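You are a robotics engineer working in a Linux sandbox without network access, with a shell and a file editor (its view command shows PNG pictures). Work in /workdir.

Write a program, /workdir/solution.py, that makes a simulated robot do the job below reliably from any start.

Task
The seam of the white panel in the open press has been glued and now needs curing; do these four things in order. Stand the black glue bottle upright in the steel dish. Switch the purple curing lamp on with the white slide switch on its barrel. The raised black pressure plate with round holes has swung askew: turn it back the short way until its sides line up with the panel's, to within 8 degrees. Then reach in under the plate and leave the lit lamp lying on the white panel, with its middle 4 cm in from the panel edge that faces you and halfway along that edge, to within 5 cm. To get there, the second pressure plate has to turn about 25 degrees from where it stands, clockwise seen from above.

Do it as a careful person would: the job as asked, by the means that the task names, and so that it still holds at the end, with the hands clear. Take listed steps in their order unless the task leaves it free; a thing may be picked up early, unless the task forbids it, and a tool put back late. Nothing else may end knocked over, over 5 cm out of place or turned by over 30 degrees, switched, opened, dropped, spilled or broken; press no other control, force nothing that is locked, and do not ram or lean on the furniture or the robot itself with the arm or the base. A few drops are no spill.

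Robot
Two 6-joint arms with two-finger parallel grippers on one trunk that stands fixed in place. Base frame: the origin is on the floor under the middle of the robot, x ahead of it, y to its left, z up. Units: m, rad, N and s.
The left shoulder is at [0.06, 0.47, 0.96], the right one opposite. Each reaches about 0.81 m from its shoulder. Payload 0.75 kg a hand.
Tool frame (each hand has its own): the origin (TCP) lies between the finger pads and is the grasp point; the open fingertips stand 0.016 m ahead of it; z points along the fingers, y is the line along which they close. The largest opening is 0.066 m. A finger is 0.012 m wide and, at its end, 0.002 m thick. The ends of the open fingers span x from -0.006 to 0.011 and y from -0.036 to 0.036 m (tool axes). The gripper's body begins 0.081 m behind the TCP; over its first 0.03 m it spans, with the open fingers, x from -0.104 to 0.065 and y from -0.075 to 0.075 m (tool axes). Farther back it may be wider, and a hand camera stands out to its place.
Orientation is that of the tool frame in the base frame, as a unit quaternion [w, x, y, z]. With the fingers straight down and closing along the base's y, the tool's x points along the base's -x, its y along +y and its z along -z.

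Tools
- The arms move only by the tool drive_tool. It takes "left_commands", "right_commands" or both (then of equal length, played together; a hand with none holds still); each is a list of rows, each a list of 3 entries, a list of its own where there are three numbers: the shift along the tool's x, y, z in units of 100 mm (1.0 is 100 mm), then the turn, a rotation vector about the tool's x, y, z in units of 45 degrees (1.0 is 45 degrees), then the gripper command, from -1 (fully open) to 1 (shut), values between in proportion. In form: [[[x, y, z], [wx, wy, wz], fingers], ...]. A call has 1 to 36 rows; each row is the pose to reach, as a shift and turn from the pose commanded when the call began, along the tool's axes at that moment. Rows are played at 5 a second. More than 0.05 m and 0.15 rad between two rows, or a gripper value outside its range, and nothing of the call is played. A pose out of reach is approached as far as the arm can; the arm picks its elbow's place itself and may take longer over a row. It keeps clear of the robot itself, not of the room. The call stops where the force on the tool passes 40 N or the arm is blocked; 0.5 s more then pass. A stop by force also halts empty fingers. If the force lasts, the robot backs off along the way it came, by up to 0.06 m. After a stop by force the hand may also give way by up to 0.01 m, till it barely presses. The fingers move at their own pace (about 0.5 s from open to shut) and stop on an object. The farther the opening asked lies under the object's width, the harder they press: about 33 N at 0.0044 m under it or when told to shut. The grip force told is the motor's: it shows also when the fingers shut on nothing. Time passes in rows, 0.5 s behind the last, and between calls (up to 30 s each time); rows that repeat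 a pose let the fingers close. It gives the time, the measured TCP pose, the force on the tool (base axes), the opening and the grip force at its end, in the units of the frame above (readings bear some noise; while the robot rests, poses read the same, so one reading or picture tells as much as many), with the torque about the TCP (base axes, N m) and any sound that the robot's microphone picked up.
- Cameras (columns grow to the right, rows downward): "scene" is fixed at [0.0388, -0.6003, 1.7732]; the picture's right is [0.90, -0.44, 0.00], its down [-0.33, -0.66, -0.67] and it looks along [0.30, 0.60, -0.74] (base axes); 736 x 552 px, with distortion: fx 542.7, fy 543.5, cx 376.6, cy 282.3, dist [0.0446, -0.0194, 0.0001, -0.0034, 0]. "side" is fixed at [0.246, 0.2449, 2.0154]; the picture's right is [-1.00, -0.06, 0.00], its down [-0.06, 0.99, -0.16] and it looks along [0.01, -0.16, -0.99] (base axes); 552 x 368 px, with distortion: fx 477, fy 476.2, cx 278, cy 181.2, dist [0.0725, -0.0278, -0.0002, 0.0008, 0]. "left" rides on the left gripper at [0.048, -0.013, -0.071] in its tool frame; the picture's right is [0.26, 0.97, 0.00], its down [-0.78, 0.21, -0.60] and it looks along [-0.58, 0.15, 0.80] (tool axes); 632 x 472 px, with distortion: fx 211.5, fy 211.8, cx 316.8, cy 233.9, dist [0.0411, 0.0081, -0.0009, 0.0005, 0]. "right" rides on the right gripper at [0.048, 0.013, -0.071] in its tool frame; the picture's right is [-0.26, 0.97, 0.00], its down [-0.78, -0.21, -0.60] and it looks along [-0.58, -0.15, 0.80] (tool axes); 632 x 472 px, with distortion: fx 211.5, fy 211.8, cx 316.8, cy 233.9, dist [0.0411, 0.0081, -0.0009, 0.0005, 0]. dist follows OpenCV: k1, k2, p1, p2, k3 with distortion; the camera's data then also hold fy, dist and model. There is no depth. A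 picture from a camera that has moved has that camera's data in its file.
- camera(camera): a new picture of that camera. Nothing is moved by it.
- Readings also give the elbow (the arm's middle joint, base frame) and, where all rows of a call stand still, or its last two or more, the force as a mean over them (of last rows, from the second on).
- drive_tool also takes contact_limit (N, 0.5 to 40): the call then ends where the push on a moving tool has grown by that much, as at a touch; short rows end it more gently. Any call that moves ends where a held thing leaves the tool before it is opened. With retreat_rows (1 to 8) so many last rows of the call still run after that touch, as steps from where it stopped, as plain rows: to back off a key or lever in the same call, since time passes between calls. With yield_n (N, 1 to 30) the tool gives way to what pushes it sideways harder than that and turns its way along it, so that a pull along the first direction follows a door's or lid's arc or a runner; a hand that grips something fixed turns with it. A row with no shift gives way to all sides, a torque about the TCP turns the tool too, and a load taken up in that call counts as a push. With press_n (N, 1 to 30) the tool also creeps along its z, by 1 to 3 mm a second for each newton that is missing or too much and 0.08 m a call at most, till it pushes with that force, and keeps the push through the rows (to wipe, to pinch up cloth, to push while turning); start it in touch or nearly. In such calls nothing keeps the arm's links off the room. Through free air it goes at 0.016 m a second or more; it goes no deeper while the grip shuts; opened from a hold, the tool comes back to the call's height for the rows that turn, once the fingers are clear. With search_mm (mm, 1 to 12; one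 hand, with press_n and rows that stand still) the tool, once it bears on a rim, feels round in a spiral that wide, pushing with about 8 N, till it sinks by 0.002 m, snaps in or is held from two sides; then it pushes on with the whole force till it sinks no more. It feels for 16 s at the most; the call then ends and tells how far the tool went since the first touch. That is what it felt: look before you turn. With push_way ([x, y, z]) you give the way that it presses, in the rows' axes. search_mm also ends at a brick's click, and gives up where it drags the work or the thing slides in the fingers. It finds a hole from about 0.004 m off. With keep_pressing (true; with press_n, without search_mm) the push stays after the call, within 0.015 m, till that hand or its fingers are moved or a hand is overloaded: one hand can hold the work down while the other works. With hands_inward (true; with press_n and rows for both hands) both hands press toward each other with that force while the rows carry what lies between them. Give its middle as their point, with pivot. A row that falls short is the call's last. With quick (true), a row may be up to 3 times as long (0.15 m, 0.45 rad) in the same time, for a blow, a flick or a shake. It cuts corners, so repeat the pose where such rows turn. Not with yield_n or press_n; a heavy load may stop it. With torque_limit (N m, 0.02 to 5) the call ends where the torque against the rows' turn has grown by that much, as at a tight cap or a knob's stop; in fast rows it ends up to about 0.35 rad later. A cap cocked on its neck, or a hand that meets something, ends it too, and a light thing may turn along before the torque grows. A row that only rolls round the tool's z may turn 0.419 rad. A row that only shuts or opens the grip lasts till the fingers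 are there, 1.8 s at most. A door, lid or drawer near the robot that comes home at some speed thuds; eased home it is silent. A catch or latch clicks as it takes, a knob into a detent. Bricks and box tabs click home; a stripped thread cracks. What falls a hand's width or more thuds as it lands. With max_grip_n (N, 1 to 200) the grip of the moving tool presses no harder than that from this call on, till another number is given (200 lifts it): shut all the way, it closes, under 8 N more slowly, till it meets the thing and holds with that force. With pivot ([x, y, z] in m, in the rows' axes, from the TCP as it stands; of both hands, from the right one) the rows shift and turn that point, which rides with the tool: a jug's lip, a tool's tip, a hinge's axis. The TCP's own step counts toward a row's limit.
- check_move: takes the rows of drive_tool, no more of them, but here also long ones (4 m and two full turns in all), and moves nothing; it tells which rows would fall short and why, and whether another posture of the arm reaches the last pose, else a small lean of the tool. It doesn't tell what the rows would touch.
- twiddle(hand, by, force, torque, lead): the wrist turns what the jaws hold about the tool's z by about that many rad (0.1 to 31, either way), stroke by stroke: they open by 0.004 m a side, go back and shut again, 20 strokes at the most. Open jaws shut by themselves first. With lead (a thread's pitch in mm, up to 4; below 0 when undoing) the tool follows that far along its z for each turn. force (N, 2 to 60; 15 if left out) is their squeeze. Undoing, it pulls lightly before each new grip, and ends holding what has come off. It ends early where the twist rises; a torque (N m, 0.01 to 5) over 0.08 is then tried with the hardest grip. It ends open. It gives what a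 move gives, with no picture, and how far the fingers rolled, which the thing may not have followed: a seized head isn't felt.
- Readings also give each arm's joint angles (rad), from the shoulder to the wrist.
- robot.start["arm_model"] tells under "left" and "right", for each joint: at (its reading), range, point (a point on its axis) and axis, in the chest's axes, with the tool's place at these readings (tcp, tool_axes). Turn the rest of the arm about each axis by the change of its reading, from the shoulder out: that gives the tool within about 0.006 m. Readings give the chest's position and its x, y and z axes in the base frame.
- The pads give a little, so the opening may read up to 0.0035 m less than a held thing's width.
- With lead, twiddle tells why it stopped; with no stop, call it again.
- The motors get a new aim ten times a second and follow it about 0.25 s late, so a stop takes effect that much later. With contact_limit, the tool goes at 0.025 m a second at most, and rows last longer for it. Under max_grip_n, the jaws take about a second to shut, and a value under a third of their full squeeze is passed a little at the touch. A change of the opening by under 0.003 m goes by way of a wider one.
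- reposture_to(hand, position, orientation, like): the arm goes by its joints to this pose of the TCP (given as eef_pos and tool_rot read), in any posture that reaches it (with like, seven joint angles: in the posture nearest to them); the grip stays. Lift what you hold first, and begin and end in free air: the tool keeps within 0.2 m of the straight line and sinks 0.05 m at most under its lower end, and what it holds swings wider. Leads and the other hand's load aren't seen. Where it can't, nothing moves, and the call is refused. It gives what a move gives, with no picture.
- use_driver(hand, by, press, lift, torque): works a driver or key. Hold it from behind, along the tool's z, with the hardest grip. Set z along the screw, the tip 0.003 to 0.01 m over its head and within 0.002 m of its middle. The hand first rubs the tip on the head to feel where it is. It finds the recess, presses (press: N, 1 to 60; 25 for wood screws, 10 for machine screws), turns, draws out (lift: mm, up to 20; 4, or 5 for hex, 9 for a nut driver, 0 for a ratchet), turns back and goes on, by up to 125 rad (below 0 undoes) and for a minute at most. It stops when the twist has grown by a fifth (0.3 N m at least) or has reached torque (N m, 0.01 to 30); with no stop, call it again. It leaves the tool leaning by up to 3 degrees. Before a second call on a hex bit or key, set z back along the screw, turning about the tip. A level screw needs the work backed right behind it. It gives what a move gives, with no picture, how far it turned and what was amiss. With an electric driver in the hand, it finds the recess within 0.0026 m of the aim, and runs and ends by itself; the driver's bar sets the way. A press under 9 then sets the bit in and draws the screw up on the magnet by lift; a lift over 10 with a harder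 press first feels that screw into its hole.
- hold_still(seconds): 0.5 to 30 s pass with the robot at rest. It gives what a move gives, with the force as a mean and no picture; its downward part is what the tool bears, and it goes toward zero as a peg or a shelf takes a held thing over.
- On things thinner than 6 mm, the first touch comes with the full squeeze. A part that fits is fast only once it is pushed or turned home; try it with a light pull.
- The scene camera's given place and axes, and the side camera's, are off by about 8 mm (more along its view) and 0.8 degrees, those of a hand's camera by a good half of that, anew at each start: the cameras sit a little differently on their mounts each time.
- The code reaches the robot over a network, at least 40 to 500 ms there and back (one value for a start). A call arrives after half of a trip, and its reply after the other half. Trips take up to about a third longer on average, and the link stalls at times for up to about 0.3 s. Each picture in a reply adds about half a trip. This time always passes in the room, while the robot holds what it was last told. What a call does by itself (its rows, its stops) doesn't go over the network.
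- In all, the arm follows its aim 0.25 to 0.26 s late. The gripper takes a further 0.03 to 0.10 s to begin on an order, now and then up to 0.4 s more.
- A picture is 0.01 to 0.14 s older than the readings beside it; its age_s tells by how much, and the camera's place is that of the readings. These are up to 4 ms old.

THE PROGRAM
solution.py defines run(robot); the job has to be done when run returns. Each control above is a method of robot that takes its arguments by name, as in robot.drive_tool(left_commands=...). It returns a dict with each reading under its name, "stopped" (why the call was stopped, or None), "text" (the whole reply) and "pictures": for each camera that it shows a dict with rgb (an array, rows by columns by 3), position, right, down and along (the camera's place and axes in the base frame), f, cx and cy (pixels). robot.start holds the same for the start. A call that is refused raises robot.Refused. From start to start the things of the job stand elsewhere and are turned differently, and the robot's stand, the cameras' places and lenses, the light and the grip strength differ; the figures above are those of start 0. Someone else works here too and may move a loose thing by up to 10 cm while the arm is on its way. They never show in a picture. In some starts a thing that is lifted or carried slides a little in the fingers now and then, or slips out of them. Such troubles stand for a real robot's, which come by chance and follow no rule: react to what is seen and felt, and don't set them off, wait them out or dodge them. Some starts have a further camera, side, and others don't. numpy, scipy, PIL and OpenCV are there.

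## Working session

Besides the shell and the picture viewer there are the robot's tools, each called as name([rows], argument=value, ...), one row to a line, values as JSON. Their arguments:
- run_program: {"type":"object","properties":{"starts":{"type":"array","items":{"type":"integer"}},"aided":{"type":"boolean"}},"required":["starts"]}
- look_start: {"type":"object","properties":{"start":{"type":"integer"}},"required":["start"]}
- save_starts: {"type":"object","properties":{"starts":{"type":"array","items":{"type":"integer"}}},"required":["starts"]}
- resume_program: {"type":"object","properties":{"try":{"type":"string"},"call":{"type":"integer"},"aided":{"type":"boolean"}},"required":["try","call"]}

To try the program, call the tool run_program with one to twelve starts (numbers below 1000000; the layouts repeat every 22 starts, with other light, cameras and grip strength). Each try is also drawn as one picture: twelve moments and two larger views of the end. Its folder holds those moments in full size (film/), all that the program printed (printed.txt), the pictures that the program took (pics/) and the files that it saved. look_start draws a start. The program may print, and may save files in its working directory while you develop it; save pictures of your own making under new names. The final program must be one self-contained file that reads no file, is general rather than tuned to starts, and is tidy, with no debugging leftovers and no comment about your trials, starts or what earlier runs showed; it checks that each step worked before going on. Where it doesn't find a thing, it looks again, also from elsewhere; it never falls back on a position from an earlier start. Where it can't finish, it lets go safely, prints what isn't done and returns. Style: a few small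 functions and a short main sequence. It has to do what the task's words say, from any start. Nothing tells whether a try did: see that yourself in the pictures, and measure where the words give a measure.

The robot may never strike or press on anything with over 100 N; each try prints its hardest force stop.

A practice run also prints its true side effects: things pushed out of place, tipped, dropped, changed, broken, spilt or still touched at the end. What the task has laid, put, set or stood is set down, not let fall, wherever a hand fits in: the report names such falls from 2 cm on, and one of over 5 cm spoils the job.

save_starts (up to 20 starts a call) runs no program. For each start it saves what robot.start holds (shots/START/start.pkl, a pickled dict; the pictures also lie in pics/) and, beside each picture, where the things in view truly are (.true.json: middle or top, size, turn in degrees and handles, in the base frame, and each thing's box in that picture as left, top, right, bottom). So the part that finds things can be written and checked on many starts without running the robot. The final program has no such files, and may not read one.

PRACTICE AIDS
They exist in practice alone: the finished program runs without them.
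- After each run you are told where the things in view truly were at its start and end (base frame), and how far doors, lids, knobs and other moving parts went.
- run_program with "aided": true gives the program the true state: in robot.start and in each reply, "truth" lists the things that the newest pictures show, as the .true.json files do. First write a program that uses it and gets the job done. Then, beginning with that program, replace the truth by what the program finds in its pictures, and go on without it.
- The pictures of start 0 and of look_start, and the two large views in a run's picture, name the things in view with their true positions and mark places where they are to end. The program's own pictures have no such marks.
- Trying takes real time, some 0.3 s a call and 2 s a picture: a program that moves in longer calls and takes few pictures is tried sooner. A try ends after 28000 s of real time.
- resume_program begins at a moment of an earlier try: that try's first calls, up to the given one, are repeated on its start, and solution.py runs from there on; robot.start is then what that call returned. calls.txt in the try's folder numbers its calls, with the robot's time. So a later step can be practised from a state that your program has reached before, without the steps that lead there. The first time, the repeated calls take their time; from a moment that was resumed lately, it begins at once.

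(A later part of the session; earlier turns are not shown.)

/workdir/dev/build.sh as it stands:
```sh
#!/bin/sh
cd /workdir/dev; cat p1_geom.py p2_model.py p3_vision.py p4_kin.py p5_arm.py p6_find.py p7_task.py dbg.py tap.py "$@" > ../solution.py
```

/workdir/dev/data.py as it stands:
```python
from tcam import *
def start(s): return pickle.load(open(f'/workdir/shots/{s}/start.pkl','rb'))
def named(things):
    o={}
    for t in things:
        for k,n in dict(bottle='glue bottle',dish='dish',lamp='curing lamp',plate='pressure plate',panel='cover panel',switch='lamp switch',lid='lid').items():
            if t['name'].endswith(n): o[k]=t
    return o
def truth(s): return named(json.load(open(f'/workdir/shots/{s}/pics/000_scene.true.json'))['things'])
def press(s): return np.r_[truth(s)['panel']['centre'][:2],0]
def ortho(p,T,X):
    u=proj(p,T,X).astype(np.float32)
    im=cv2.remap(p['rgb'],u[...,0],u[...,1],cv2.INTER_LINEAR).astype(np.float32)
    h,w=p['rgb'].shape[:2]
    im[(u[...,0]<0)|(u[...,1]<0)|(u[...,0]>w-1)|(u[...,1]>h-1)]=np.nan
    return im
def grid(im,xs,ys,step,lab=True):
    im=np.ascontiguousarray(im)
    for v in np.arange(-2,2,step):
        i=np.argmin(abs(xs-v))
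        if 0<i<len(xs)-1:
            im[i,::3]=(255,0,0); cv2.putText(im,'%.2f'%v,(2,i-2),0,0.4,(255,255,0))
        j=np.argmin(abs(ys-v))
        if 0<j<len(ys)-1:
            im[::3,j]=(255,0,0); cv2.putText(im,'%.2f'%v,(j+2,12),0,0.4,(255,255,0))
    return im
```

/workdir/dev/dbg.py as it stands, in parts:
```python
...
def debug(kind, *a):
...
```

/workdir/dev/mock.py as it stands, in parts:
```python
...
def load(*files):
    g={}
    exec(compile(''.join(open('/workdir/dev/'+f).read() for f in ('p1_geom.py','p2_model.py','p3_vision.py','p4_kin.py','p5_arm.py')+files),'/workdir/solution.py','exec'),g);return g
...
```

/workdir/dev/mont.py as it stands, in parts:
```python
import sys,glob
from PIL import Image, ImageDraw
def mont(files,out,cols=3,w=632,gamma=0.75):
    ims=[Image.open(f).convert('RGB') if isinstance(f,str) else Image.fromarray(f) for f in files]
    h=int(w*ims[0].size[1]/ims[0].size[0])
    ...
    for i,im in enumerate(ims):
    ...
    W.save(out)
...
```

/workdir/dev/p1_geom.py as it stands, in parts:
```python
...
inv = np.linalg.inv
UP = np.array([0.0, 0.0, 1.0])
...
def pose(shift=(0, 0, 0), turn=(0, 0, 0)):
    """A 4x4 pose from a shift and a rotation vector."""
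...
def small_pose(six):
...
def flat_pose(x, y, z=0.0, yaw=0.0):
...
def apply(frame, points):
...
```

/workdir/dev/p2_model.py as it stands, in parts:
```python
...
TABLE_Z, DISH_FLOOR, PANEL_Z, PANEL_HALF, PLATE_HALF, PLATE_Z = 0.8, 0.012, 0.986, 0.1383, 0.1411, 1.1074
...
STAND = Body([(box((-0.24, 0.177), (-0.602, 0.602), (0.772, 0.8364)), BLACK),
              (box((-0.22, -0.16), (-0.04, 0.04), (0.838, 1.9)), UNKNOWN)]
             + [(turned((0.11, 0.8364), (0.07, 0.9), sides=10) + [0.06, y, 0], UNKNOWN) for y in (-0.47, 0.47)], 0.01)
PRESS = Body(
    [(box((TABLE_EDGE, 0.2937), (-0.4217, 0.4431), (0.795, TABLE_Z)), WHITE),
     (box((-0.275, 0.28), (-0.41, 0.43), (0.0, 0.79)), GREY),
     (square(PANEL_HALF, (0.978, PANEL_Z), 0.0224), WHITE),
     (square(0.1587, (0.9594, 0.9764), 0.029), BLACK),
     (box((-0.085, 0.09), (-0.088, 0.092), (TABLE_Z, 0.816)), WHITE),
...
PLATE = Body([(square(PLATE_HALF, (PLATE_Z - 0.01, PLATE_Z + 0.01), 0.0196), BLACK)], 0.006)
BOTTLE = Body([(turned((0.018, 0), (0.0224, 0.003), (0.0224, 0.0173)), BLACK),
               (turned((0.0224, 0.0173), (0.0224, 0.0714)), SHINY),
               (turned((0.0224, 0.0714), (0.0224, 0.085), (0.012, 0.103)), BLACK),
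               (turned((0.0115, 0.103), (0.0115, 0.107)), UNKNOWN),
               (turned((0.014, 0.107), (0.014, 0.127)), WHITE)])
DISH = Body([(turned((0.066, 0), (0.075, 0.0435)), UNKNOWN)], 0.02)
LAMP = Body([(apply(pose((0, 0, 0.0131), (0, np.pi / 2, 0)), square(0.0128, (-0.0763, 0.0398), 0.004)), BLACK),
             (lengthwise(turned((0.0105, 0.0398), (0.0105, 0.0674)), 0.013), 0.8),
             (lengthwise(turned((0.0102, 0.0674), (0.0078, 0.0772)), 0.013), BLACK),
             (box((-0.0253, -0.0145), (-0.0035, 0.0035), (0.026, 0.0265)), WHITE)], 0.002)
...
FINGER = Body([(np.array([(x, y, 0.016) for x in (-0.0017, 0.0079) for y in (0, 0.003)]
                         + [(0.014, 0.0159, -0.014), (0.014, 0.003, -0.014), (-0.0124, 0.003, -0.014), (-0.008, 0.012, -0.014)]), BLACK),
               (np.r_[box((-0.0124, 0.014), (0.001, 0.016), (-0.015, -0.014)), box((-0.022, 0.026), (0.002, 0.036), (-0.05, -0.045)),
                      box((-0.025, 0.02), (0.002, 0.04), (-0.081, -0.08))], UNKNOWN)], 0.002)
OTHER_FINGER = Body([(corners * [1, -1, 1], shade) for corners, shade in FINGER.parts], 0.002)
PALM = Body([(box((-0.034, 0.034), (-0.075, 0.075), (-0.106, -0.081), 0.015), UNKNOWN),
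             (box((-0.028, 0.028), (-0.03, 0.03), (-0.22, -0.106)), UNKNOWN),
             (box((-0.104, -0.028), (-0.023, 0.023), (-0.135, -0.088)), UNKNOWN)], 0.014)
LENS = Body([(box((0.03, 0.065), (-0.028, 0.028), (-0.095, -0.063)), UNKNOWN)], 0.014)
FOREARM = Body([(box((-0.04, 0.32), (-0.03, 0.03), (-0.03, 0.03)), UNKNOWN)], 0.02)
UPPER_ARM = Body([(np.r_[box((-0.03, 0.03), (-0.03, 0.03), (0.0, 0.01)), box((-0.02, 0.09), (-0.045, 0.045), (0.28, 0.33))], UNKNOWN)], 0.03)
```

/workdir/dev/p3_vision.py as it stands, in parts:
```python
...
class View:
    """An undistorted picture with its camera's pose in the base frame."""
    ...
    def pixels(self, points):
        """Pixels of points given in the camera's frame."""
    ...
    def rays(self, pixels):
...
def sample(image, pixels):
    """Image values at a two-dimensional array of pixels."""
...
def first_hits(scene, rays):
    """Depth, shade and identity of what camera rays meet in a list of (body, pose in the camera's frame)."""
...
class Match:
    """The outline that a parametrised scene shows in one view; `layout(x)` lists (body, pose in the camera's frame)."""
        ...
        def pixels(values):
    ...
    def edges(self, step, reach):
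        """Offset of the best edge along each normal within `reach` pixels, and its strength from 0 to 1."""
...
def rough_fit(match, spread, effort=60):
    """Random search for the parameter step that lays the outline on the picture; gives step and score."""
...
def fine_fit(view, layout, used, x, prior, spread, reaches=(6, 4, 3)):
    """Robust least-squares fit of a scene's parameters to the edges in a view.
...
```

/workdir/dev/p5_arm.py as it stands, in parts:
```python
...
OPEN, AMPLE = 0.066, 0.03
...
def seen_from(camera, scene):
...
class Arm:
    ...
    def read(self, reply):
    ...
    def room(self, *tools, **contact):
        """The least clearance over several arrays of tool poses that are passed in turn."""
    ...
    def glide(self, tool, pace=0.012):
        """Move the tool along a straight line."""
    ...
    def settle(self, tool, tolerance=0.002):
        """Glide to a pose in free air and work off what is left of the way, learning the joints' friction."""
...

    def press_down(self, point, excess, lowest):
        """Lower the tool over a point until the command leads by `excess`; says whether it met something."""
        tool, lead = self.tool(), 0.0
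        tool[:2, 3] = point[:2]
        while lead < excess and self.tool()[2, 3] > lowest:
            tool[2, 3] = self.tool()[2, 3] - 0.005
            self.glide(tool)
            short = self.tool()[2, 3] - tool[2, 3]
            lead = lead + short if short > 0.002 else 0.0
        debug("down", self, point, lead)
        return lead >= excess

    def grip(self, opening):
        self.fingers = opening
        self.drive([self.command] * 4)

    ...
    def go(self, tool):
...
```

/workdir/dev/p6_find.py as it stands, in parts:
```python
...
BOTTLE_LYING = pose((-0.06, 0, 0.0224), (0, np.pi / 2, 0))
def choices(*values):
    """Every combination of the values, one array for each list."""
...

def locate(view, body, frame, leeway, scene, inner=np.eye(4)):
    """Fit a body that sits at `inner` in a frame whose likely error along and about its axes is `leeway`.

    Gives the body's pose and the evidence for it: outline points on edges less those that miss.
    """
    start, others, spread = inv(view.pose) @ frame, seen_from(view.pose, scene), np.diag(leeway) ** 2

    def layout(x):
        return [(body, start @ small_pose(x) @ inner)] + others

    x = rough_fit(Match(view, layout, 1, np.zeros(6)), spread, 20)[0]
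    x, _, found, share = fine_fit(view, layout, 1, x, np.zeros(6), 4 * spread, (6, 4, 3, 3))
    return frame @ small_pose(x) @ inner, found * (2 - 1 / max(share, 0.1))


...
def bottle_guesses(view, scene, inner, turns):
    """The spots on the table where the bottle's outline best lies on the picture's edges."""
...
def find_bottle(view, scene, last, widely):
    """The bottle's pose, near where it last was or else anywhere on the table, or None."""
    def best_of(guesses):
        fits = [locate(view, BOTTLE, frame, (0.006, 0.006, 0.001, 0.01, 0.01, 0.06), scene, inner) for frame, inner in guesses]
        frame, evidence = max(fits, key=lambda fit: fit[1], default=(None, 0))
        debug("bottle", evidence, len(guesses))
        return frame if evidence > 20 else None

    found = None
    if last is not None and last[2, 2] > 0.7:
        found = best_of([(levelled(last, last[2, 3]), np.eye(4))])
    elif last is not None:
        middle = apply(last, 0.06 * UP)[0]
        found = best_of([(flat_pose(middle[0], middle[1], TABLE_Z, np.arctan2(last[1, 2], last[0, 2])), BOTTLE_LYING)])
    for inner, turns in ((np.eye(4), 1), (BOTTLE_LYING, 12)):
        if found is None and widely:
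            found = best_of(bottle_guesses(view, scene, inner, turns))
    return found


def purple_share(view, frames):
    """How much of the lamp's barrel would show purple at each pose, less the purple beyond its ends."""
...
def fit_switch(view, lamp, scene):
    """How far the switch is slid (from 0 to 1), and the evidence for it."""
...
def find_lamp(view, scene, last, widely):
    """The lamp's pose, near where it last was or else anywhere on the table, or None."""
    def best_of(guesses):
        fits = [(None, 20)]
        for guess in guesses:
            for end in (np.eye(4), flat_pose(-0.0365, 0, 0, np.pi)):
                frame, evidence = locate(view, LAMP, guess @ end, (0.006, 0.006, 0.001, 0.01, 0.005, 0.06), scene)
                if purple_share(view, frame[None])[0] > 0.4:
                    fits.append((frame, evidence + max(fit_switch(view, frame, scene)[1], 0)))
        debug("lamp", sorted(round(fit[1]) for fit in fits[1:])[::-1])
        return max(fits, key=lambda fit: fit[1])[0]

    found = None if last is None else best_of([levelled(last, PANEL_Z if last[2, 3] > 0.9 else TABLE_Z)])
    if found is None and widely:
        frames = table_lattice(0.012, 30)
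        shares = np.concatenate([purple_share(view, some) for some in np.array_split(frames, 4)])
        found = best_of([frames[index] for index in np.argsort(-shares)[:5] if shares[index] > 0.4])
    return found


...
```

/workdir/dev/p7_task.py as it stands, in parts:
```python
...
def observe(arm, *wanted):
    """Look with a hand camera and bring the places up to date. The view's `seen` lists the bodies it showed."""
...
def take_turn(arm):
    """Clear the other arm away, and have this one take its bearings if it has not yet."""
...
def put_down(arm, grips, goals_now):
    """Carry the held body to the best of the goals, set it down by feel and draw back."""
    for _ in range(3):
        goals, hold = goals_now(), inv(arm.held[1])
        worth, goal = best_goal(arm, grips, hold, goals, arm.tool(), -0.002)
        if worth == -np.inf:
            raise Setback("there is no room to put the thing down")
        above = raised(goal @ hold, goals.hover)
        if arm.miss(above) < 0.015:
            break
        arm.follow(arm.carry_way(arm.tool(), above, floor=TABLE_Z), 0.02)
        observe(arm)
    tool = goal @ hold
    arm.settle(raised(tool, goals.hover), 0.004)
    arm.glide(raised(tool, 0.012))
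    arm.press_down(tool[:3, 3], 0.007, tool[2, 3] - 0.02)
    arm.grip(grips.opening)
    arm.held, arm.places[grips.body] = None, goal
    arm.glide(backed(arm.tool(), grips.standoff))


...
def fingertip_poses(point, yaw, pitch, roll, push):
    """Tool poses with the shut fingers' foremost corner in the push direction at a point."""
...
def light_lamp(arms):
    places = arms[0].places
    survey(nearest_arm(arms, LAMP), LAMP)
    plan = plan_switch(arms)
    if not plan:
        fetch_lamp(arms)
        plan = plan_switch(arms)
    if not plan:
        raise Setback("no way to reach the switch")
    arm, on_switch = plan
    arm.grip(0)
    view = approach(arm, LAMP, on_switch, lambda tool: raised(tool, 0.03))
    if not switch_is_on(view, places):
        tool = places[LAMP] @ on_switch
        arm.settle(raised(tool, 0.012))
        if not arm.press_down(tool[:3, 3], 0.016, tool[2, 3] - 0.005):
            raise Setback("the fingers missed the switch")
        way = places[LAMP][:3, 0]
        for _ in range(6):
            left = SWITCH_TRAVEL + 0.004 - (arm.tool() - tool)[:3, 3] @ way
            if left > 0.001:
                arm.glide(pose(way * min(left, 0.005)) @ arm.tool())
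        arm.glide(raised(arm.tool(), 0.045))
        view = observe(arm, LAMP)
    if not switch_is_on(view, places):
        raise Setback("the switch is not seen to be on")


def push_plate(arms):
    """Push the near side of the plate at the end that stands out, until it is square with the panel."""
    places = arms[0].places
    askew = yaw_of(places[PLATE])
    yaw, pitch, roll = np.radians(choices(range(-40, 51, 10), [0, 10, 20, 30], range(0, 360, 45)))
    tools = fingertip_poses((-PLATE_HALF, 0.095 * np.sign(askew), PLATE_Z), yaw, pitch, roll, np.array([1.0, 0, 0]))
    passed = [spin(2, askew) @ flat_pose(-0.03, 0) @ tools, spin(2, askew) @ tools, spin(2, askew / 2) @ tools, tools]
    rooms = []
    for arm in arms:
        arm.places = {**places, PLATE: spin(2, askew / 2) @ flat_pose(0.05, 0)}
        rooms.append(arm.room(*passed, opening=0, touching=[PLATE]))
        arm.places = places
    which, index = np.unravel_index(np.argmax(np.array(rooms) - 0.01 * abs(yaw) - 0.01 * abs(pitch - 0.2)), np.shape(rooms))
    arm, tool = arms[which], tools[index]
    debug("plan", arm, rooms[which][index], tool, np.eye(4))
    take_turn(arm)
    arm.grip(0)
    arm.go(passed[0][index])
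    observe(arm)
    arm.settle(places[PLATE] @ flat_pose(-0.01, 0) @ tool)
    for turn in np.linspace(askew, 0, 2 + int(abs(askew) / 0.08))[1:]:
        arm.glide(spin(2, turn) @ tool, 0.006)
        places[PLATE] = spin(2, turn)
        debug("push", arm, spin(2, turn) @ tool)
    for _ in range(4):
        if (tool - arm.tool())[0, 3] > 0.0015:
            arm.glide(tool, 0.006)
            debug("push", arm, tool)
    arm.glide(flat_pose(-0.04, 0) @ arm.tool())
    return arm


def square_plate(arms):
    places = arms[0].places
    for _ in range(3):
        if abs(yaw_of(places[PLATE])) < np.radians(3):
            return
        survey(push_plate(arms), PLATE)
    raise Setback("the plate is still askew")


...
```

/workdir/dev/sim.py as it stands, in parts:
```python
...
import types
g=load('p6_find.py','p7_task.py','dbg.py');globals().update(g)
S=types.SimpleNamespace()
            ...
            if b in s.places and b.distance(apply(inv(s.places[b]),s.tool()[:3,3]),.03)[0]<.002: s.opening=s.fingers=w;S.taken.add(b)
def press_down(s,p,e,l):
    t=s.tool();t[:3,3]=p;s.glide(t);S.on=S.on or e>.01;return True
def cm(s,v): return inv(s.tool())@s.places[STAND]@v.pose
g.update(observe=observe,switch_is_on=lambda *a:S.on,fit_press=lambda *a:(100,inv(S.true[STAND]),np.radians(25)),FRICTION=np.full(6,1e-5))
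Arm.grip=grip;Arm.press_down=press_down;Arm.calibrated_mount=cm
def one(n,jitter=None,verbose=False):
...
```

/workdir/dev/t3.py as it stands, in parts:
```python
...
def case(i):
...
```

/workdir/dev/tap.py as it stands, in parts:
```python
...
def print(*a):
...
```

```bash
cd /workdir/dev; export OMP_NUM_THREADS=1 OPENBLAS_NUM_THREADS=1; cat > rp.py <<'E'
# rp.py RUN i j k ... : overlay of the program's belief on its hand views
from mock import *
import pickle
from mont import mont
g=load('p6_find.py','dbg.py');globals().update(g)
BODY=dict(press=PRESS,stand=STAND,plate=PLATE,lamp=LAMP,bottle=BOTTLE,dish=DISH)
def views(run):
    st,L=pickle.load(open(f'/workdir/runs/{run}/log.pkl','rb'));V=[]
    for e in L:
        if e[0]=='camera': pic=e[2]['pictures'][e[1]['camera']]
        elif e[0]=='view':
            v=View(pic);v.name=e[1];v.pose=e[2];v.places={BODY[k]:f for k,f in e[4].items()};v.held=e[5] and (BODY[e[5][0]],e[5][1]);v.tool=e[6]
            v.hiders=list(zip([FINGER,OTHER_FINGER,FINGER,OTHER_FINGER,PALM,LENS,FOREARM,UPPER_ARM],[f for _,f in e[3]]));V.append(v)
    return V
def wire(v,scene,sc=2,gam=.55):
    im=cv2.resize((255*np.clip(v.rgb/1.1,0,1)**gam).astype(np.uint8),None,fx=sc,fy=sc,interpolation=cv2.INTER_CUBIC)
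    for b,f in scene:
        P=apply(inv(v.pose)@f,b.points);k=P[:,2]>.02
        if b is PRESS: k&=~np.isnan(b.shades[b.part])
        for u,i in zip((v.pixels(P[k])+.5)*sc-.5,b.part[k]):
            if abs(u).max()<5000: cv2.circle(im,(int(u[0]),int(u[1])),1,[(255,0,0),(0,255,0),(0,160,255),(255,255,0),(255,0,255)][i%5],-1)
    return im
if __name__=='__main__':
    V=views(sys.argv[1]);I=[int(a) for a in sys.argv[2:]]
    mont([wire(V[i],list(V[i].places.items())+V[i].hiders[:2]+([V[i].held] if V[i].held else [])) for i in I],'/workdir/m0.png',2 if len(I)<=4 else 3,800 if len(I)<=4 else 600,1)
E
python3 rp.py 007_start0 4 5 6 12 13 15
```

```text
(no output)
```

View /workdir/m0.png

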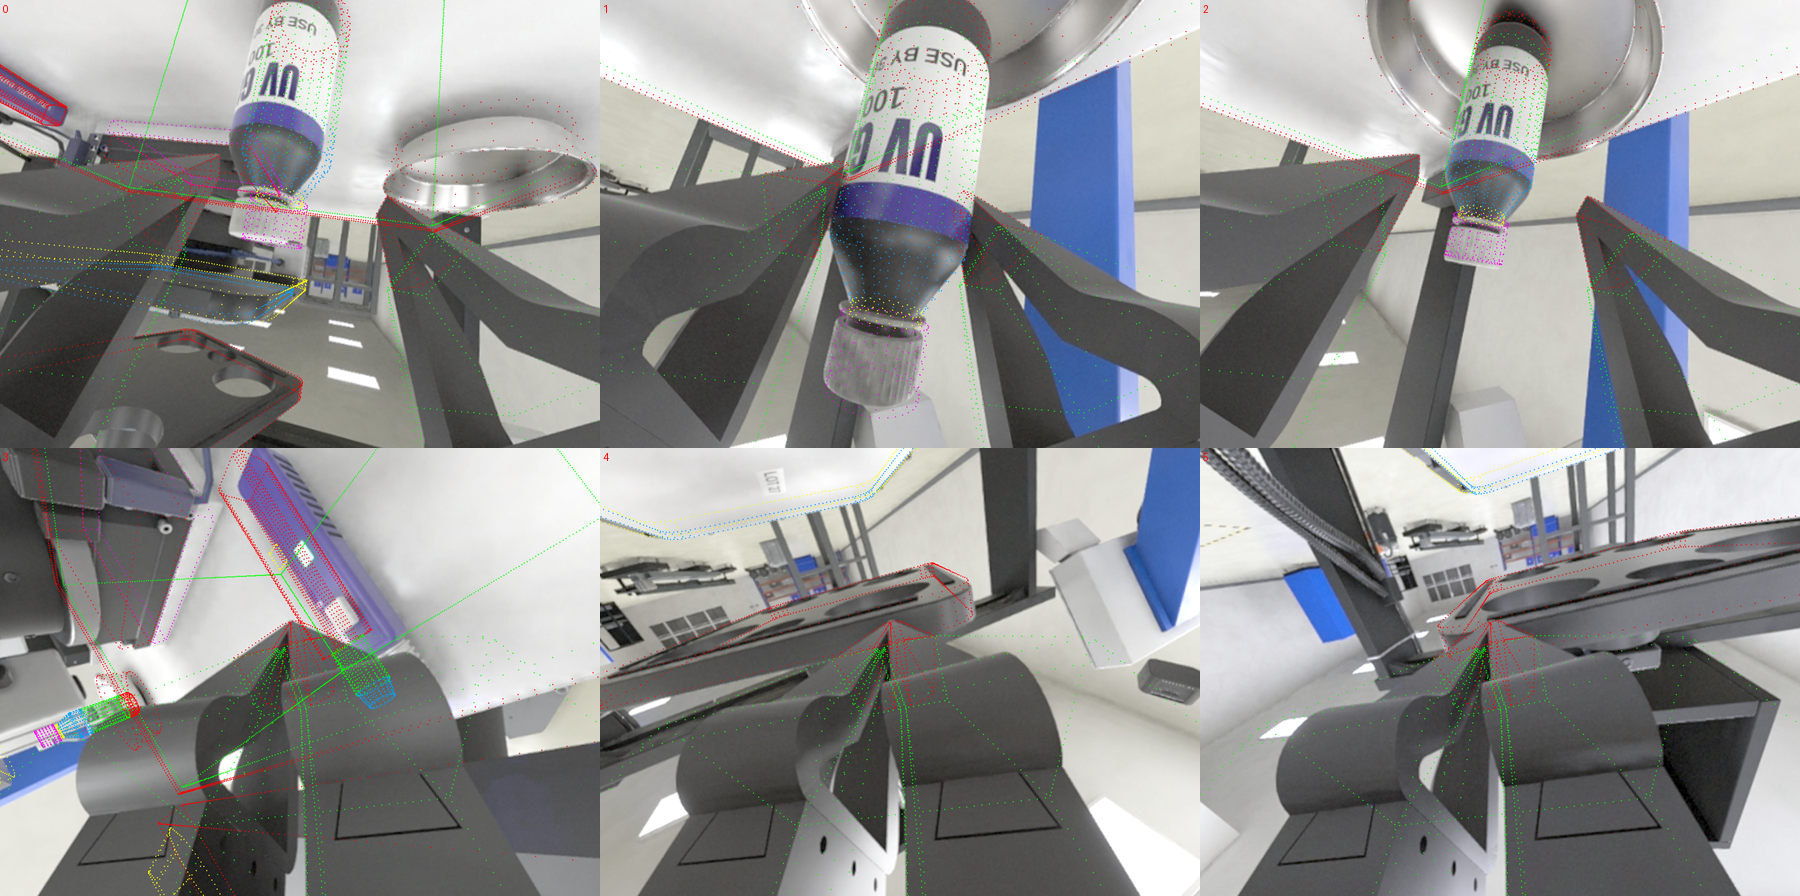

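```bash
cd /workdir/dev; export OMP_NUM_THREADS=1 OPENBLAS_NUM_THREADS=1; cat > t9.py <<'E'
from rp import *
def show(v,body,frame,leeway=(0.006, 0.006, 0.001, 0.01, 0.01, 0.06),size=None):
    scene=[i for i in v.places.items() if i[0] is not body]+v.hiders
    f,ev=locate(v,body,frame,leeway,scene)
    m=Match(v,lambda x:seen_from(v.pose,[(body,f@small_pose(x))]+scene),1,np.zeros(6));o,s=m.edges(np.zeros(6),3)
    c=m.pixels.mean(0);r=size or max(abs(m.pixels-c).max()*1.15,30);sc=300/r
    A=np.array([[sc,0,300-c[0]*sc],[0,sc,300-c[1]*sc]])
    im=cv2.warpAffine((255*np.clip(v.rgb/1.1,0,1)**.6).astype(np.uint8),A,(600,600),flags=cv2.INTER_CUBIC)
    for p,a,b in zip(m.pixels,o,s):
        u=A@np.r_[p,1];cv2.circle(im,(int(u[0]),int(u[1])),2,(0,255,0) if b*(abs(a)<1.5)>.5 else (255,0,0),-1)
    cv2.putText(im,'%.0f/%d'%(ev,len(o)),(30,30),0,.8,(255,255,0),2);print(round(ev),f[:3,3].round(4))
    return im
if __name__=='__main__':
    V=views('007_start0');a=flat_pose(-.202,.165,.8);b=flat_pose(-.083,.314,.812)
    mont([show(V[i],BOTTLE,f) for i,f in((1,a),(2,a),(3,a),(4,a),(6,b),(7,b),(8,b),(17,b))],'/workdir/m0.png',4,450,1)
E
python3 t9.py
```

```text
67 [-0.2031  0.163   0.7999]
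48 [-0.2021  0.1617  0.8005]
43 [-0.203   0.1651  0.8005]
18 [-0.2039  0.1599  0.8002]
10 [-0.0834  0.3147  0.8139]
15 [-0.0821  0.3149  0.813 ]
28 [-0.0842  0.316   0.8129]
16 [-0.082   0.3169  0.812 ]
```

View /workdir/m0.png

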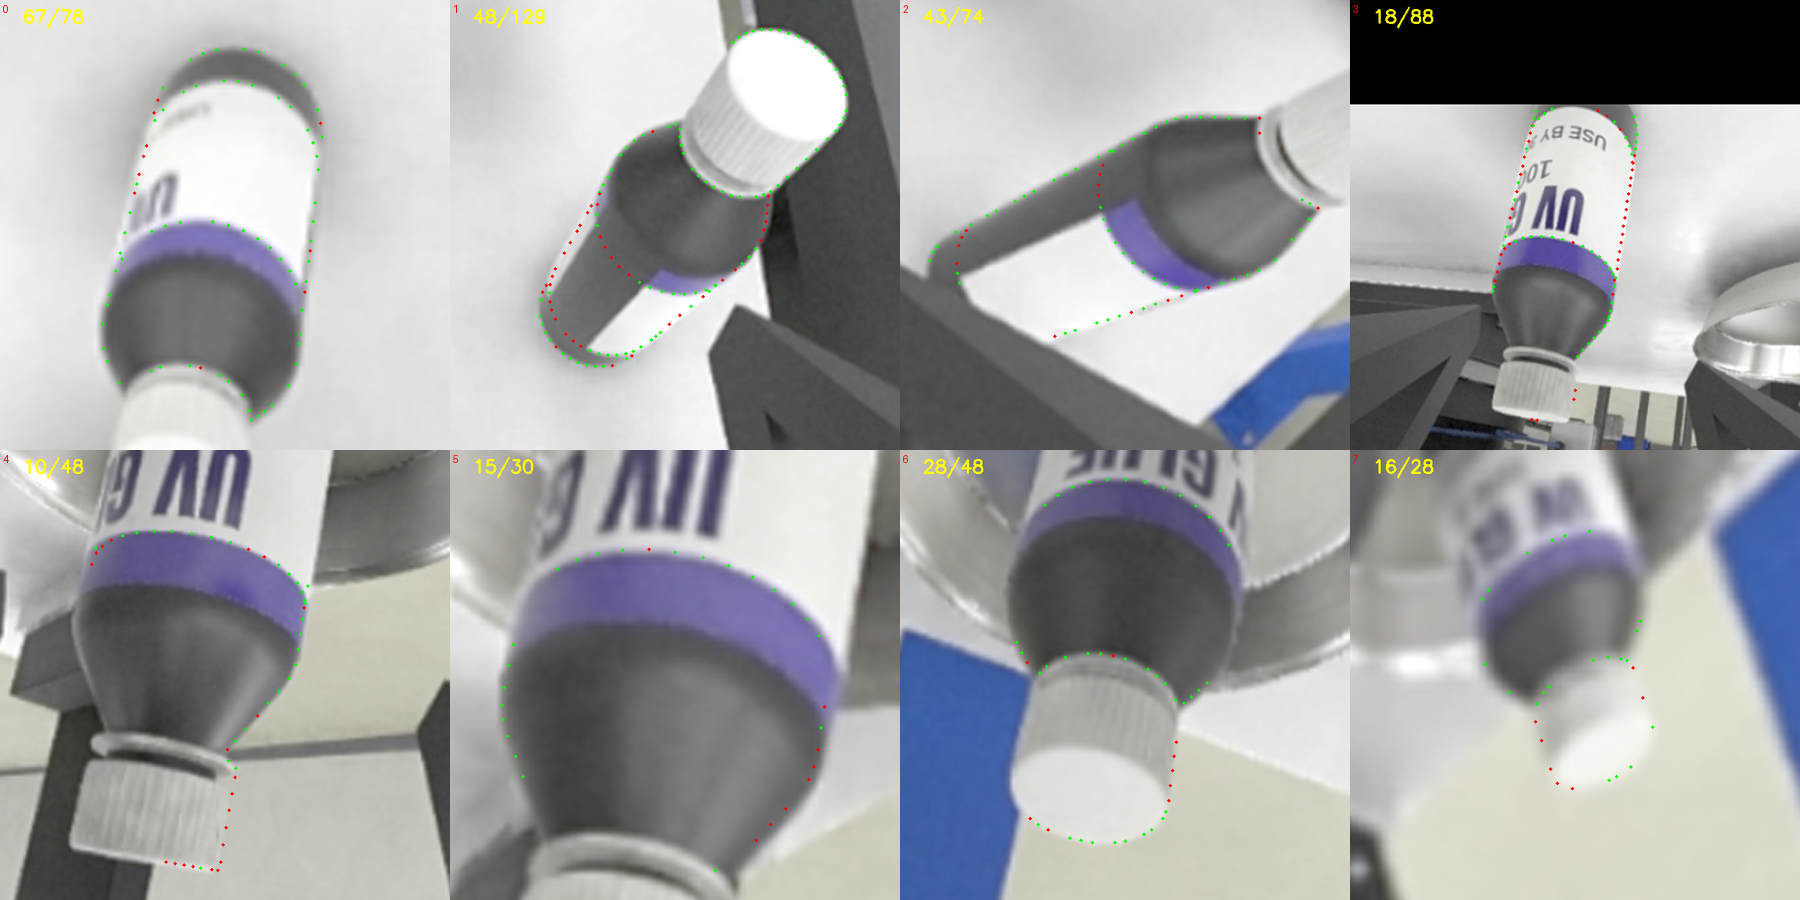

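```bash
cd /workdir/dev; cat t3.py t7.py t7p.py
```

```text
from mock import *
from data import truth
import pickle
g=load('dbg.py','p6_find.py');globals().update(g)
R=pickle.load(open('h4.pkl','rb'));FT=pickle.load(open('ba2.pkl','rb'))[1];keys=list(pickle.load(open('ba.pkl','rb'))[1])
def case(i):
    if i<len(R):
        r=R[i];v=View(r[7]);s=r[0];v.pose=inv(r[8][0]);hid=[(FINGER,v.pose@r[8][7]),(OTHER_FINGER,v.pose@r[8][8])]
    else:
        s,c=keys[i-len(R)];v=View(start(s)['pictures'][c]);v.pose=inv(FT[i][0]);hid=[]
    pl=true_places(json.load(open(f'/workdir/shots/{s}/pics/000_scene.true.json'))['things'])
    if i>=len(R):
        st=start(s)
        for h,m in(('left',-1),('right',1)):
            u,f,t=pl[STAND]@pose((.06,-.47*m,.96))@np.array(links(np.delete(st[h+'_joint angles'],2)*[m,1,1,m,1,m]))
            hid+=[(UPPER_ARM,u),(FOREARM,f)]+[(b,t@p) for b,p in hand_parts(.066)]
    return v,pl,[(b,pl[b]) for b in(PRESS,STAND,PLATE)]+hid
LEE={BOTTLE:[.005,.005,.001,.005,.005,.001],DISH:[.005,.005,.001,.003,.003,.001],LAMP:[.005,.005,.001,.01,.005,.06]}
if __name__=='__main__':
  out=[]
  for i in range(int(sys.argv[1]),len(FT),2):
    v,pl,sc=case(i)
    for nm,b in(('b',BOTTLE),('d',DISH),('l',LAMP)):
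        t=time.time();C=[locate(v,b,f,LEE[b],sc,10) for f in search(v,b,np.eye(4),sc)];t=time.time()-t
        tr=locate(v,b,pl[b],LEE[b],sc,10)
        def row(c): return (np.linalg.norm((c[0]-pl[b])[:2,3]),abs(yaw_of(inv(pl[b])@c[0])) if b is LAMP else 0,c[1],c[2],purple_share(v,c[0][None])[0],c[0])
        out.append((i,nm,t,row(tr),[row(c) for c in C]))
  pickle.dump(out,open(f'/tmp/t3_{sys.argv[1]}.pkl','wb'))
from t3 import *
info=[]
g['debug']=lambda *a:info.append(a)
out=[]
for i in range(int(sys.argv[1]),len(FT),2):
    v,pl,sc=case(i)
    for nm,b,f in(('b',BOTTLE,find_bottle),('l',LAMP,find_lamp),('d',DISH,None)):
        if b not in pl: continue
        del info[:];t=time.time();s2=sc+[(o,pl[o]) for o in(BOTTLE,LAMP) if o in pl and b is DISH]
        if nm=='b' and i%8>1: continue
        r=f(v,s2,None,True) if f else find_dish(v,s2)
        e=None if r is None else (np.linalg.norm((r-pl[b])[:2,3]),abs(yaw_of(inv(pl[b])@r)) if b is LAMP else 1-r[2,2])
        sw=fit_switch(v,r,sc) if b is LAMP and r is not None else None
        out.append((i,nm,time.time()-t,e,list(info),sw))
pickle.dump(out,open(f'/tmp/t7_{sys.argv[1]}.pkl','wb'))
import pickle,numpy as np
O=pickle.load(open('/tmp/t7_0.pkl','rb'))+pickle.load(open('/tmp/t7_1.pkl','rb'))
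for nm in 'bld':
    A=[o for o in O if o[1]==nm];E=np.array([o[3] for o in A if o[3]])
    print(nm,len(A),'found',len(E),'err',np.percentile(E[:,0],[50,90]).round(4),'time',np.percentile([o[2] for o in A],[50,100]).round(1))
    for o in A:
        if o[3] and (o[3][0]>.01 or o[3][1]>.1): print('  ',o[0],np.round(o[3],3),o[4])
S=np.array([o[5] for o in O if o[5] and o[3][1]<.1]);
for lo,hi in((-99,0),(0,4),(4,8),(8,99)):
    k=(S[:,1]>lo)&(S[:,1]<=hi);print(lo,hi,k.sum(),np.percentile(S[k,0],[0,10,50,90,100]).round(2) if k.any() else '')
```

```bash
cd /workdir/dev; export OMP_NUM_THREADS=1 OPENBLAS_NUM_THREADS=1; cat > t10.py <<'E'
from t3 import *
def paint(view, body, frame, scene):
    scene = seen_from(view.pose, [(body, frame)] + scene)
    pixels = view.pixels(apply(scene[0][1], body.points))
    low, high = np.clip([pixels.min(0), pixels.max(0)], 0, np.subtract(view.size, 1))
    pixels = np.random.default_rng(0).uniform(low, high, (1500, 2))
    _, shade, label = first_hits(scene, view.rays(pixels))
    grey = sample(view.grey, pixels[None])[0]; pu=sample(view.purple, pixels[None])[0]
    f=lambda k,q:np.percentile(grey[label==k],q) if (label==k).sum()>8 else np.nan
    return [f(2,50),f(2,75),f(4,50),f(4,25),f(1,50),f(0,50),pu[label==2].mean() if (label==2).any() else 0]
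def loc(view, body, frame, leeway, scene, inner=np.eye(4)):
    start, others, spread = inv(view.pose) @ frame, seen_from(view.pose, scene), np.diag(leeway) ** 2
    layout=lambda x:[(body, start @ small_pose(x) @ inner)] + others
    x = rough_fit(Match(view, layout, 1, np.zeros(6)), spread, 20)[0]
    x, _, found, share = fine_fit(view, layout, 1, x, np.zeros(6), 4 * spread, (6, 4, 3, 3))
    return frame @ small_pose(x) @ inner, found,share
out=[];L=(0.006, 0.006, 0.001, 0.01, 0.01, 0.06)
rnd=np.random.default_rng(1)
for i in range(int(sys.argv[1]),len(FT),2):
    v,pl,sc=case(i)
    if i>=len(R): continue
    G=[(pl[BOTTLE],np.eye(4))]+bottle_guesses(v,sc,np.eye(4),1)+(bottle_guesses(v,sc,BOTTLE_LYING,12) if i%6<2 else [])+[(flat_pose(*rnd.normal(size=2)*.04)@pl[BOTTLE],np.eye(4)) for _ in range(4)]
    for k,(f,inner) in enumerate(G):
        r,found,share=loc(v,BOTTLE,f,L,sc,inner)
        out.append([i,k,np.linalg.norm((r-pl[BOTTLE])[:3,3])+(r[2,2]<.7),found,share]+paint(v,BOTTLE,r,sc))
np.save(f'/tmp/t10_{sys.argv[1]}.npy',out)
E
time (python3 t10.py 0 & python3 t10.py 1; wait); python3 - <<'E'
import numpy as np
np.set_printoptions(linewidth=200,suppress=True,precision=2)
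A=np.vstack([np.load(f'/tmp/t10_{k}.npy') for k in(0,1)])
T=A[(A[:,1]==0)&(A[:,3]>3)];F=A[A[:,2]>.012]
print('i k err found share  sh50 sh75 cap50 cap25 label foot purple')
print(len(T));print(np.nanpercentile(T,[0,5,25,50,75,95,100],axis=0)[:,2:])
print(T[np.argsort(T[:,3]*(T[:,4]-.4))][:14])
print(len(F));print(F[np.argsort(-F[:,3]*(F[:,4]-.3))][:25])
E
```

```text
i k err found share  sh50 sh75 cap50 cap25 label foot purple
80
[[ 0.    6.    0.5   0.33  0.41  0.68  0.56  0.54  0.41  0.  ]
 [ 0.   12.75  0.59  0.41  0.48  0.71  0.65  0.73  0.43  0.  ]
 [ 0.   33.2   0.69  0.47  0.54  0.85  0.77  0.84  0.47  0.04]
 [ 0.   50.68  0.75  0.5   0.57  0.89  0.81  0.87  0.51  0.17]
 [ 0.   60.43  0.81  0.52  0.58  0.96  0.89  0.91  0.57  0.24]
 [ 0.   78.79  0.87  0.55  0.61  1.02  0.95  1.    0.67  0.3 ]
 [ 0.01 98.54  1.    0.56  0.66  1.05  1.    1.    0.76  0.87]]
[[18.    0.    0.    6.    0.5   0.42  0.46  0.75  0.7   0.79   nan  0.29]
 [ 5.    0.    0.    8.    0.62  0.49  0.56  1.05  0.98  0.82   nan  0.  ]
 [60.    0.    0.   24.28  0.51  0.56  0.66  0.74  0.65  0.8   0.5   0.21]
 [53.    0.    0.    8.    0.8   0.33  0.41  0.72  0.7    nan   nan  0.  ]
 [32.    0.    0.   13.    0.72  0.47  0.56  0.96  0.91   nan   nan  0.  ]
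 [58.    0.    0.   17.    0.65  0.38  0.44  0.69  0.66  0.63  0.51  0.18]
 [69.    0.    0.   18.    0.64  0.43  0.51  0.68  0.56  0.72  0.47  0.24]
 [56.    0.    0.   17.    0.68  0.46  0.51  0.71  0.63  0.74  0.47  0.26]
 [11.    0.    0.    8.    1.     nan   nan   nan   nan   nan  0.47  0.  ]
 [15.    0.    0.   14.    0.82   nan   nan   nan   nan  0.84  0.46  0.  ]
 [77.    0.    0.   19.    0.73   nan   nan   nan   nan  0.86  0.6   0.  ]
 [86.    0.    0.   19.    0.79   nan   nan   nan   nan  0.87  0.46  0.  ]
 [73.    0.    0.   18.    0.82  0.48  0.55  0.96  0.95   nan   nan  0.  ]
 [66.    0.    0.   40.72  0.59  0.48  0.57  0.71  0.62  0.76  0.44  0.2 ]]
663
[[91.   11.    1.22 16.    1.     nan   nan  0.98  0.95   nan   nan  0.  ]
 [78.    9.    1.28 19.    0.86  0.97  1.    0.94  0.93   nan   nan  0.  ]
 [79.   10.    1.24 17.    0.85  0.75  0.79  0.7   0.54   nan   nan  0.07]
 [84.   11.    1.03 36.92  0.52  0.48  0.52  0.55  0.5   0.84  0.89  0.38]
 [36.    9.    1.18 14.    0.82   nan   nan   nan   nan   nan  0.79  0.  ]
 [60.    8.    1.15 10.    1.     nan   nan   nan   nan   nan   nan  0.  ]
 [83.    6.    0.03 28.    0.53  0.69  0.89   nan   nan  0.88  0.85  0.3 ]
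 [24.    7.    1.22  9.    1.    0.88  0.92  0.91  0.89   nan   nan  0.  ]
 [78.    6.    0.28 14.14  0.74  0.26  0.39   nan   nan  0.33  0.46  0.  ]
 [ 5.    6.    0.18 17.23  0.64  0.32  0.39   nan   nan  0.39  0.8   0.  ]
 [16.    8.    0.05 22.95  0.55   nan   nan   nan   nan  0.6   0.87  0.  ]
 [83.    5.    0.03 26.    0.5   0.68  0.89   nan   nan  0.88  0.85  0.31]
 [60.   11.    1.24 18.    0.58  0.48  0.53  0.7   0.69  0.88  0.8   0.29]
 [12.   12.    1.12 31.9   0.46  0.46  0.5   0.87  0.75  0.99  0.72  0.05]
 [12.    7.    1.04 32.41  0.45  0.7   0.74  0.64  0.62  0.96  0.47  0.  ]
 [49.   11.    1.03 29.12  0.46  0.7   0.78   nan   nan  0.55  0.92  0.  ]
 [13.    7.    1.15  8.    0.89   nan   nan   nan   nan   nan   nan  0.  ]
 [24.    8.    1.15  8.    0.89   nan   nan   nan   nan   nan   nan  0.  ]
 [87.    8.    0.02 28.64  0.45  0.59  0.76  0.81  0.66  0.89  0.83  0.23]
 [84.    8.    1.03 30.91  0.44  0.49  0.52  0.55  0.5   0.84  0.89  0.38]
 [41.    9.    0.04 15.98  0.57   nan   nan   nan   nan  0.71  0.86  0.  ]
 [36.    8.    1.17 11.    0.69   nan   nan   nan   nan   nan  0.86  0.  ]
 [12.    8.    1.04 31.42  0.43  0.69  0.73  0.64  0.62  0.96  0.47  0.  ]
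 [12.   10.    1.04 30.42  0.43  0.69  0.74  0.64  0.62  0.97  0.47  0.  ]
 [54.   12.    1.03 26.33  0.45  0.54  0.56   nan   nan  0.58  0.92  0.  ]]
real	1m29.891s
user	2m55.391s
sys	0m1.834s
```

```bash
cd /workdir/dev; export OMP_NUM_THREADS=1 OPENBLAS_NUM_THREADS=1; python3 - <<'E'
s=open('p6_find.py').read()
s=s.replace('''def locate(view, body, frame, leeway, scene, inner=np.eye(4)):''','''def locate(view, body, frame, leeway, scene, inner=np.eye(4), penalty=1.0):''')
s=s.replace('''    return frame @ small_pose(x) @ inner, found * (2 - 1 / max(share, 0.1))
''','''    return frame @ small_pose(x) @ inner, found * (1 + penalty - penalty / max(share, 0.1))


def shades(view, body, frame, scene):
    """The median brightness of each part of a body in a view; NaN for the parts it does not show."""
    scene = seen_from(view.pose, [(body, frame)] + scene)
    pixels = view.pixels(apply(scene[0][1], body.skin))
    corners = np.clip([pixels.min(0), pixels.max(0)], 0, np.subtract(view.size, 1))
    pixels = np.random.default_rng(0).uniform(*corners, (2000, 2))
    label, grey = first_hits(scene, view.rays(pixels))[2], sample(view.grey, pixels[None])[0]
    return [np.median(grey[label == part]) if (label == part).sum() > 8 else np.nan for part in range(len(body.parts))]
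''')
a=s.index("    def best_of(guesses):\n        fits = [locate(view, BOTTLE");b=s.index("    found = None\n    if last is not None and last[2, 2]")
s=s[:a]+'''    def best_of(guesses):
        fits = [(None, 14)]
        for guess, inner in guesses:
            frame, evidence = locate(view, BOTTLE, guess, (0.006, 0.006, 0.001, 0.01, 0.01, 0.06), scene, inner, 0.6)
            foot, _, shoulder, _, cap = shades(view, BOTTLE, frame, scene)
            if shoulder < 0.63 and not foot > 0.72 and (foot < 0.72 if np.isnan(cap) else cap > shoulder + 0.14):
                fits.append((frame, evidence))
        debug("bottle", len(guesses), sorted(round(fit[1]) for fit in fits[1:])[::-1])
        return max(fits, key=lambda fit: fit[1])[0]

    scene = [item for item in scene if item[0] is not DISH]
'''+s[b:]
a=s.index("    def best_of(guesses):\n        fits = [(None, 20)]");b=s.index("    found = None if last is None else best_of([levelled")
s=s[:a]+'''    def best_of(guesses):
        fits = []
        for guess in guesses:
            for end in (np.eye(4), flat_pose(-0.0365, 0, 0, np.pi)):
                frame, evidence = locate(view, LAMP, guess @ end, (0.006, 0.006, 0.001, 0.01, 0.005, 0.06), scene)
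                if purple_share(view, frame[None])[0] > 0.4 and not shades(view, LAMP, frame, scene)[2] > 0.75:
                    as_before = last is not None and np.linalg.norm((frame - last)[:3, 3]) < 0.015
                    fits.append((frame, evidence + max(fit_switch(view, frame, scene)[1], 0) + 8 * as_before))
        debug("lamp", sorted(round(fit[1]) for fit in fits)[::-1])
        frame, evidence = max(fits, key=lambda fit: fit[1], default=(None, 0))
        rivals = [rival for other, rival in fits if other[:3, 0] @ frame[:3, 0] < 0]
        return frame if evidence > max(rivals + [12]) + 12 else None

'''+s[b:]
open('p6_find.py','w').write(s)

s=open('p5_arm.py').read()
a=s.index("    def press_down(self");b=s.index("    def grip(self, opening):")
s=s[:a]+'''    def feel(self, tool, way, excess, beyond):
        """Creep along a line through a pose until the command leads by `excess`; says whether the tool met something."""
        def passed():
            return (self.tool() - tool)[:3, 3] @ way

        lead = 0.0
        while lead < excess and passed() < beyond:
            aimed = passed() + 0.005
            self.glide(pose(aimed * way) @ tool)
            lead = lead + aimed - passed() if aimed - passed() > 0.002 else 0.0
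        debug("down", self, tool[:3, 3], lead)
        return lead >= excess

'''+s[b:]
open('p5_arm.py','w').write(s)

s=open('p7_task.py').read()
s=s.replace("arm.press_down(tool[:3, 3], 0.007, tool[2, 3] - 0.02)","arm.feel(tool, -UP, 0.007, 0.02)").replace("arm.press_down(tool[:3, 3], 0.016, tool[2, 3] - 0.005)","arm.feel(tool, -UP, 0.016, 0.005)")
a=s.index("def push_plate(arms):");b=s.index("def square_plate(arms):")
s=s[:a]+'''def push_plate(arms):
    """Push on the middle of the plate's near side with spread fingers: it turns until it lies against both."""
    places, ahead = arms[0].places, np.array([1.0, 0, 0])
    pitch, roll = np.radians(choices([0, 10, 20], [0, 180]))
    tools = fingertip_poses((-PLATE_HALF, 0, PLATE_Z), 0 * pitch, pitch, roll, ahead)
    before = pose(-0.07 * ahead) @ tools
    rooms = np.array([arm.room(before, tools, opening=OPEN, touching=[PLATE]) for arm in arms])
    which, index = np.unravel_index(np.argmax(rooms - 0.01 * abs(pitch - 0.2) - 0.001 * roll), rooms.shape)
    arm, tool = arms[which], tools[index]
    debug("plan", arm, rooms[which][index], tool, np.eye(4))
    take_turn(arm)
    arm.grip(OPEN)
    arm.go(before[index])
    observe(arm)
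    arm.settle(pose(-0.045 * ahead) @ tool)
    arm.glide(pose(-0.008 * ahead) @ tool, 0.003)
    arm.feel(tool, ahead, 0.004, 0.008)
    places[PLATE] = np.eye(4)
    arm.glide(before[index])
    return arm


'''+s[b:]
open('p7_task.py','w').write(s)
s=open('sim.py').read()
s=s.replace("def press_down(s,p,e,l):\n    t=s.tool();t[:3,3]=p;s.glide(t)","def press_down(s,t,w,e,l):\n    s.glide(t)").replace("Arm.press_down=","Arm.feel=")
open('sim.py','w').write(s)
E
python3 sim.py 10 | tail -22; python3 sim.py 18 | tail -12; ./build.sh
```

```text
PRINT STEP the glue bottle stands in the dish
route 0.022 4
plan left 30 [-0.188  0.079  0.874] [-39.  32.   0.] to [-0.076  0.235  0.812] -43
route 0.022 4
grip 0.045
route 0.022 4
PRINT STEP the lamp is switched on
route 0.022 3
plan right 30 [-0.263 -0.015  0.849] [ -53.   80. -150.] to [-0.263 -0.025  0.8  ] 82
PRINT STEP the plate lines up with the panel
plan right 30 [-0.157  0.     1.11 ] [ 0. 10.  0.] to [0. 0. 0.] 0
PRINT STEP the lamp lies on the panel
route 0.022 8
plan right 5 [-0.271 -0.084  0.822] [94. 43. 17.] to [-0.098  0.     0.986] 0
route 0.022 3
grip 0.024
PRINT Setback: no free way for the right arm.
PRINT STEP the lamp lies on the panel
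route 0.022 4
PRINT crash KeyError(<Body object at 0x7fdb6a05c170>)
10 8s rows 329 | l30  | r30 | r30 | r5 Setback: no free way for the right arm. | crash KeyError(<Body object at 0x7fdb6a05c170>)
PRINT STEP the plate lines up with the panel
plan left 30 [-0.157  0.     1.11 ] [ 0. 10.  0.] to [0. 0. 0.] 0
route 0.022 3
route 0.022 4
PRINT STEP the lamp lies on the panel
route 0.022 3
plan left 14 [-0.209 -0.078  0.819] [-54.  44.  -0.] to [-0.098  0.     0.986] 0
route 0.022 4
grip 0.024
route 0.022 4
route 0.022 4
18 8s rows 399 | l5  | r28 | l30  | l14  
```

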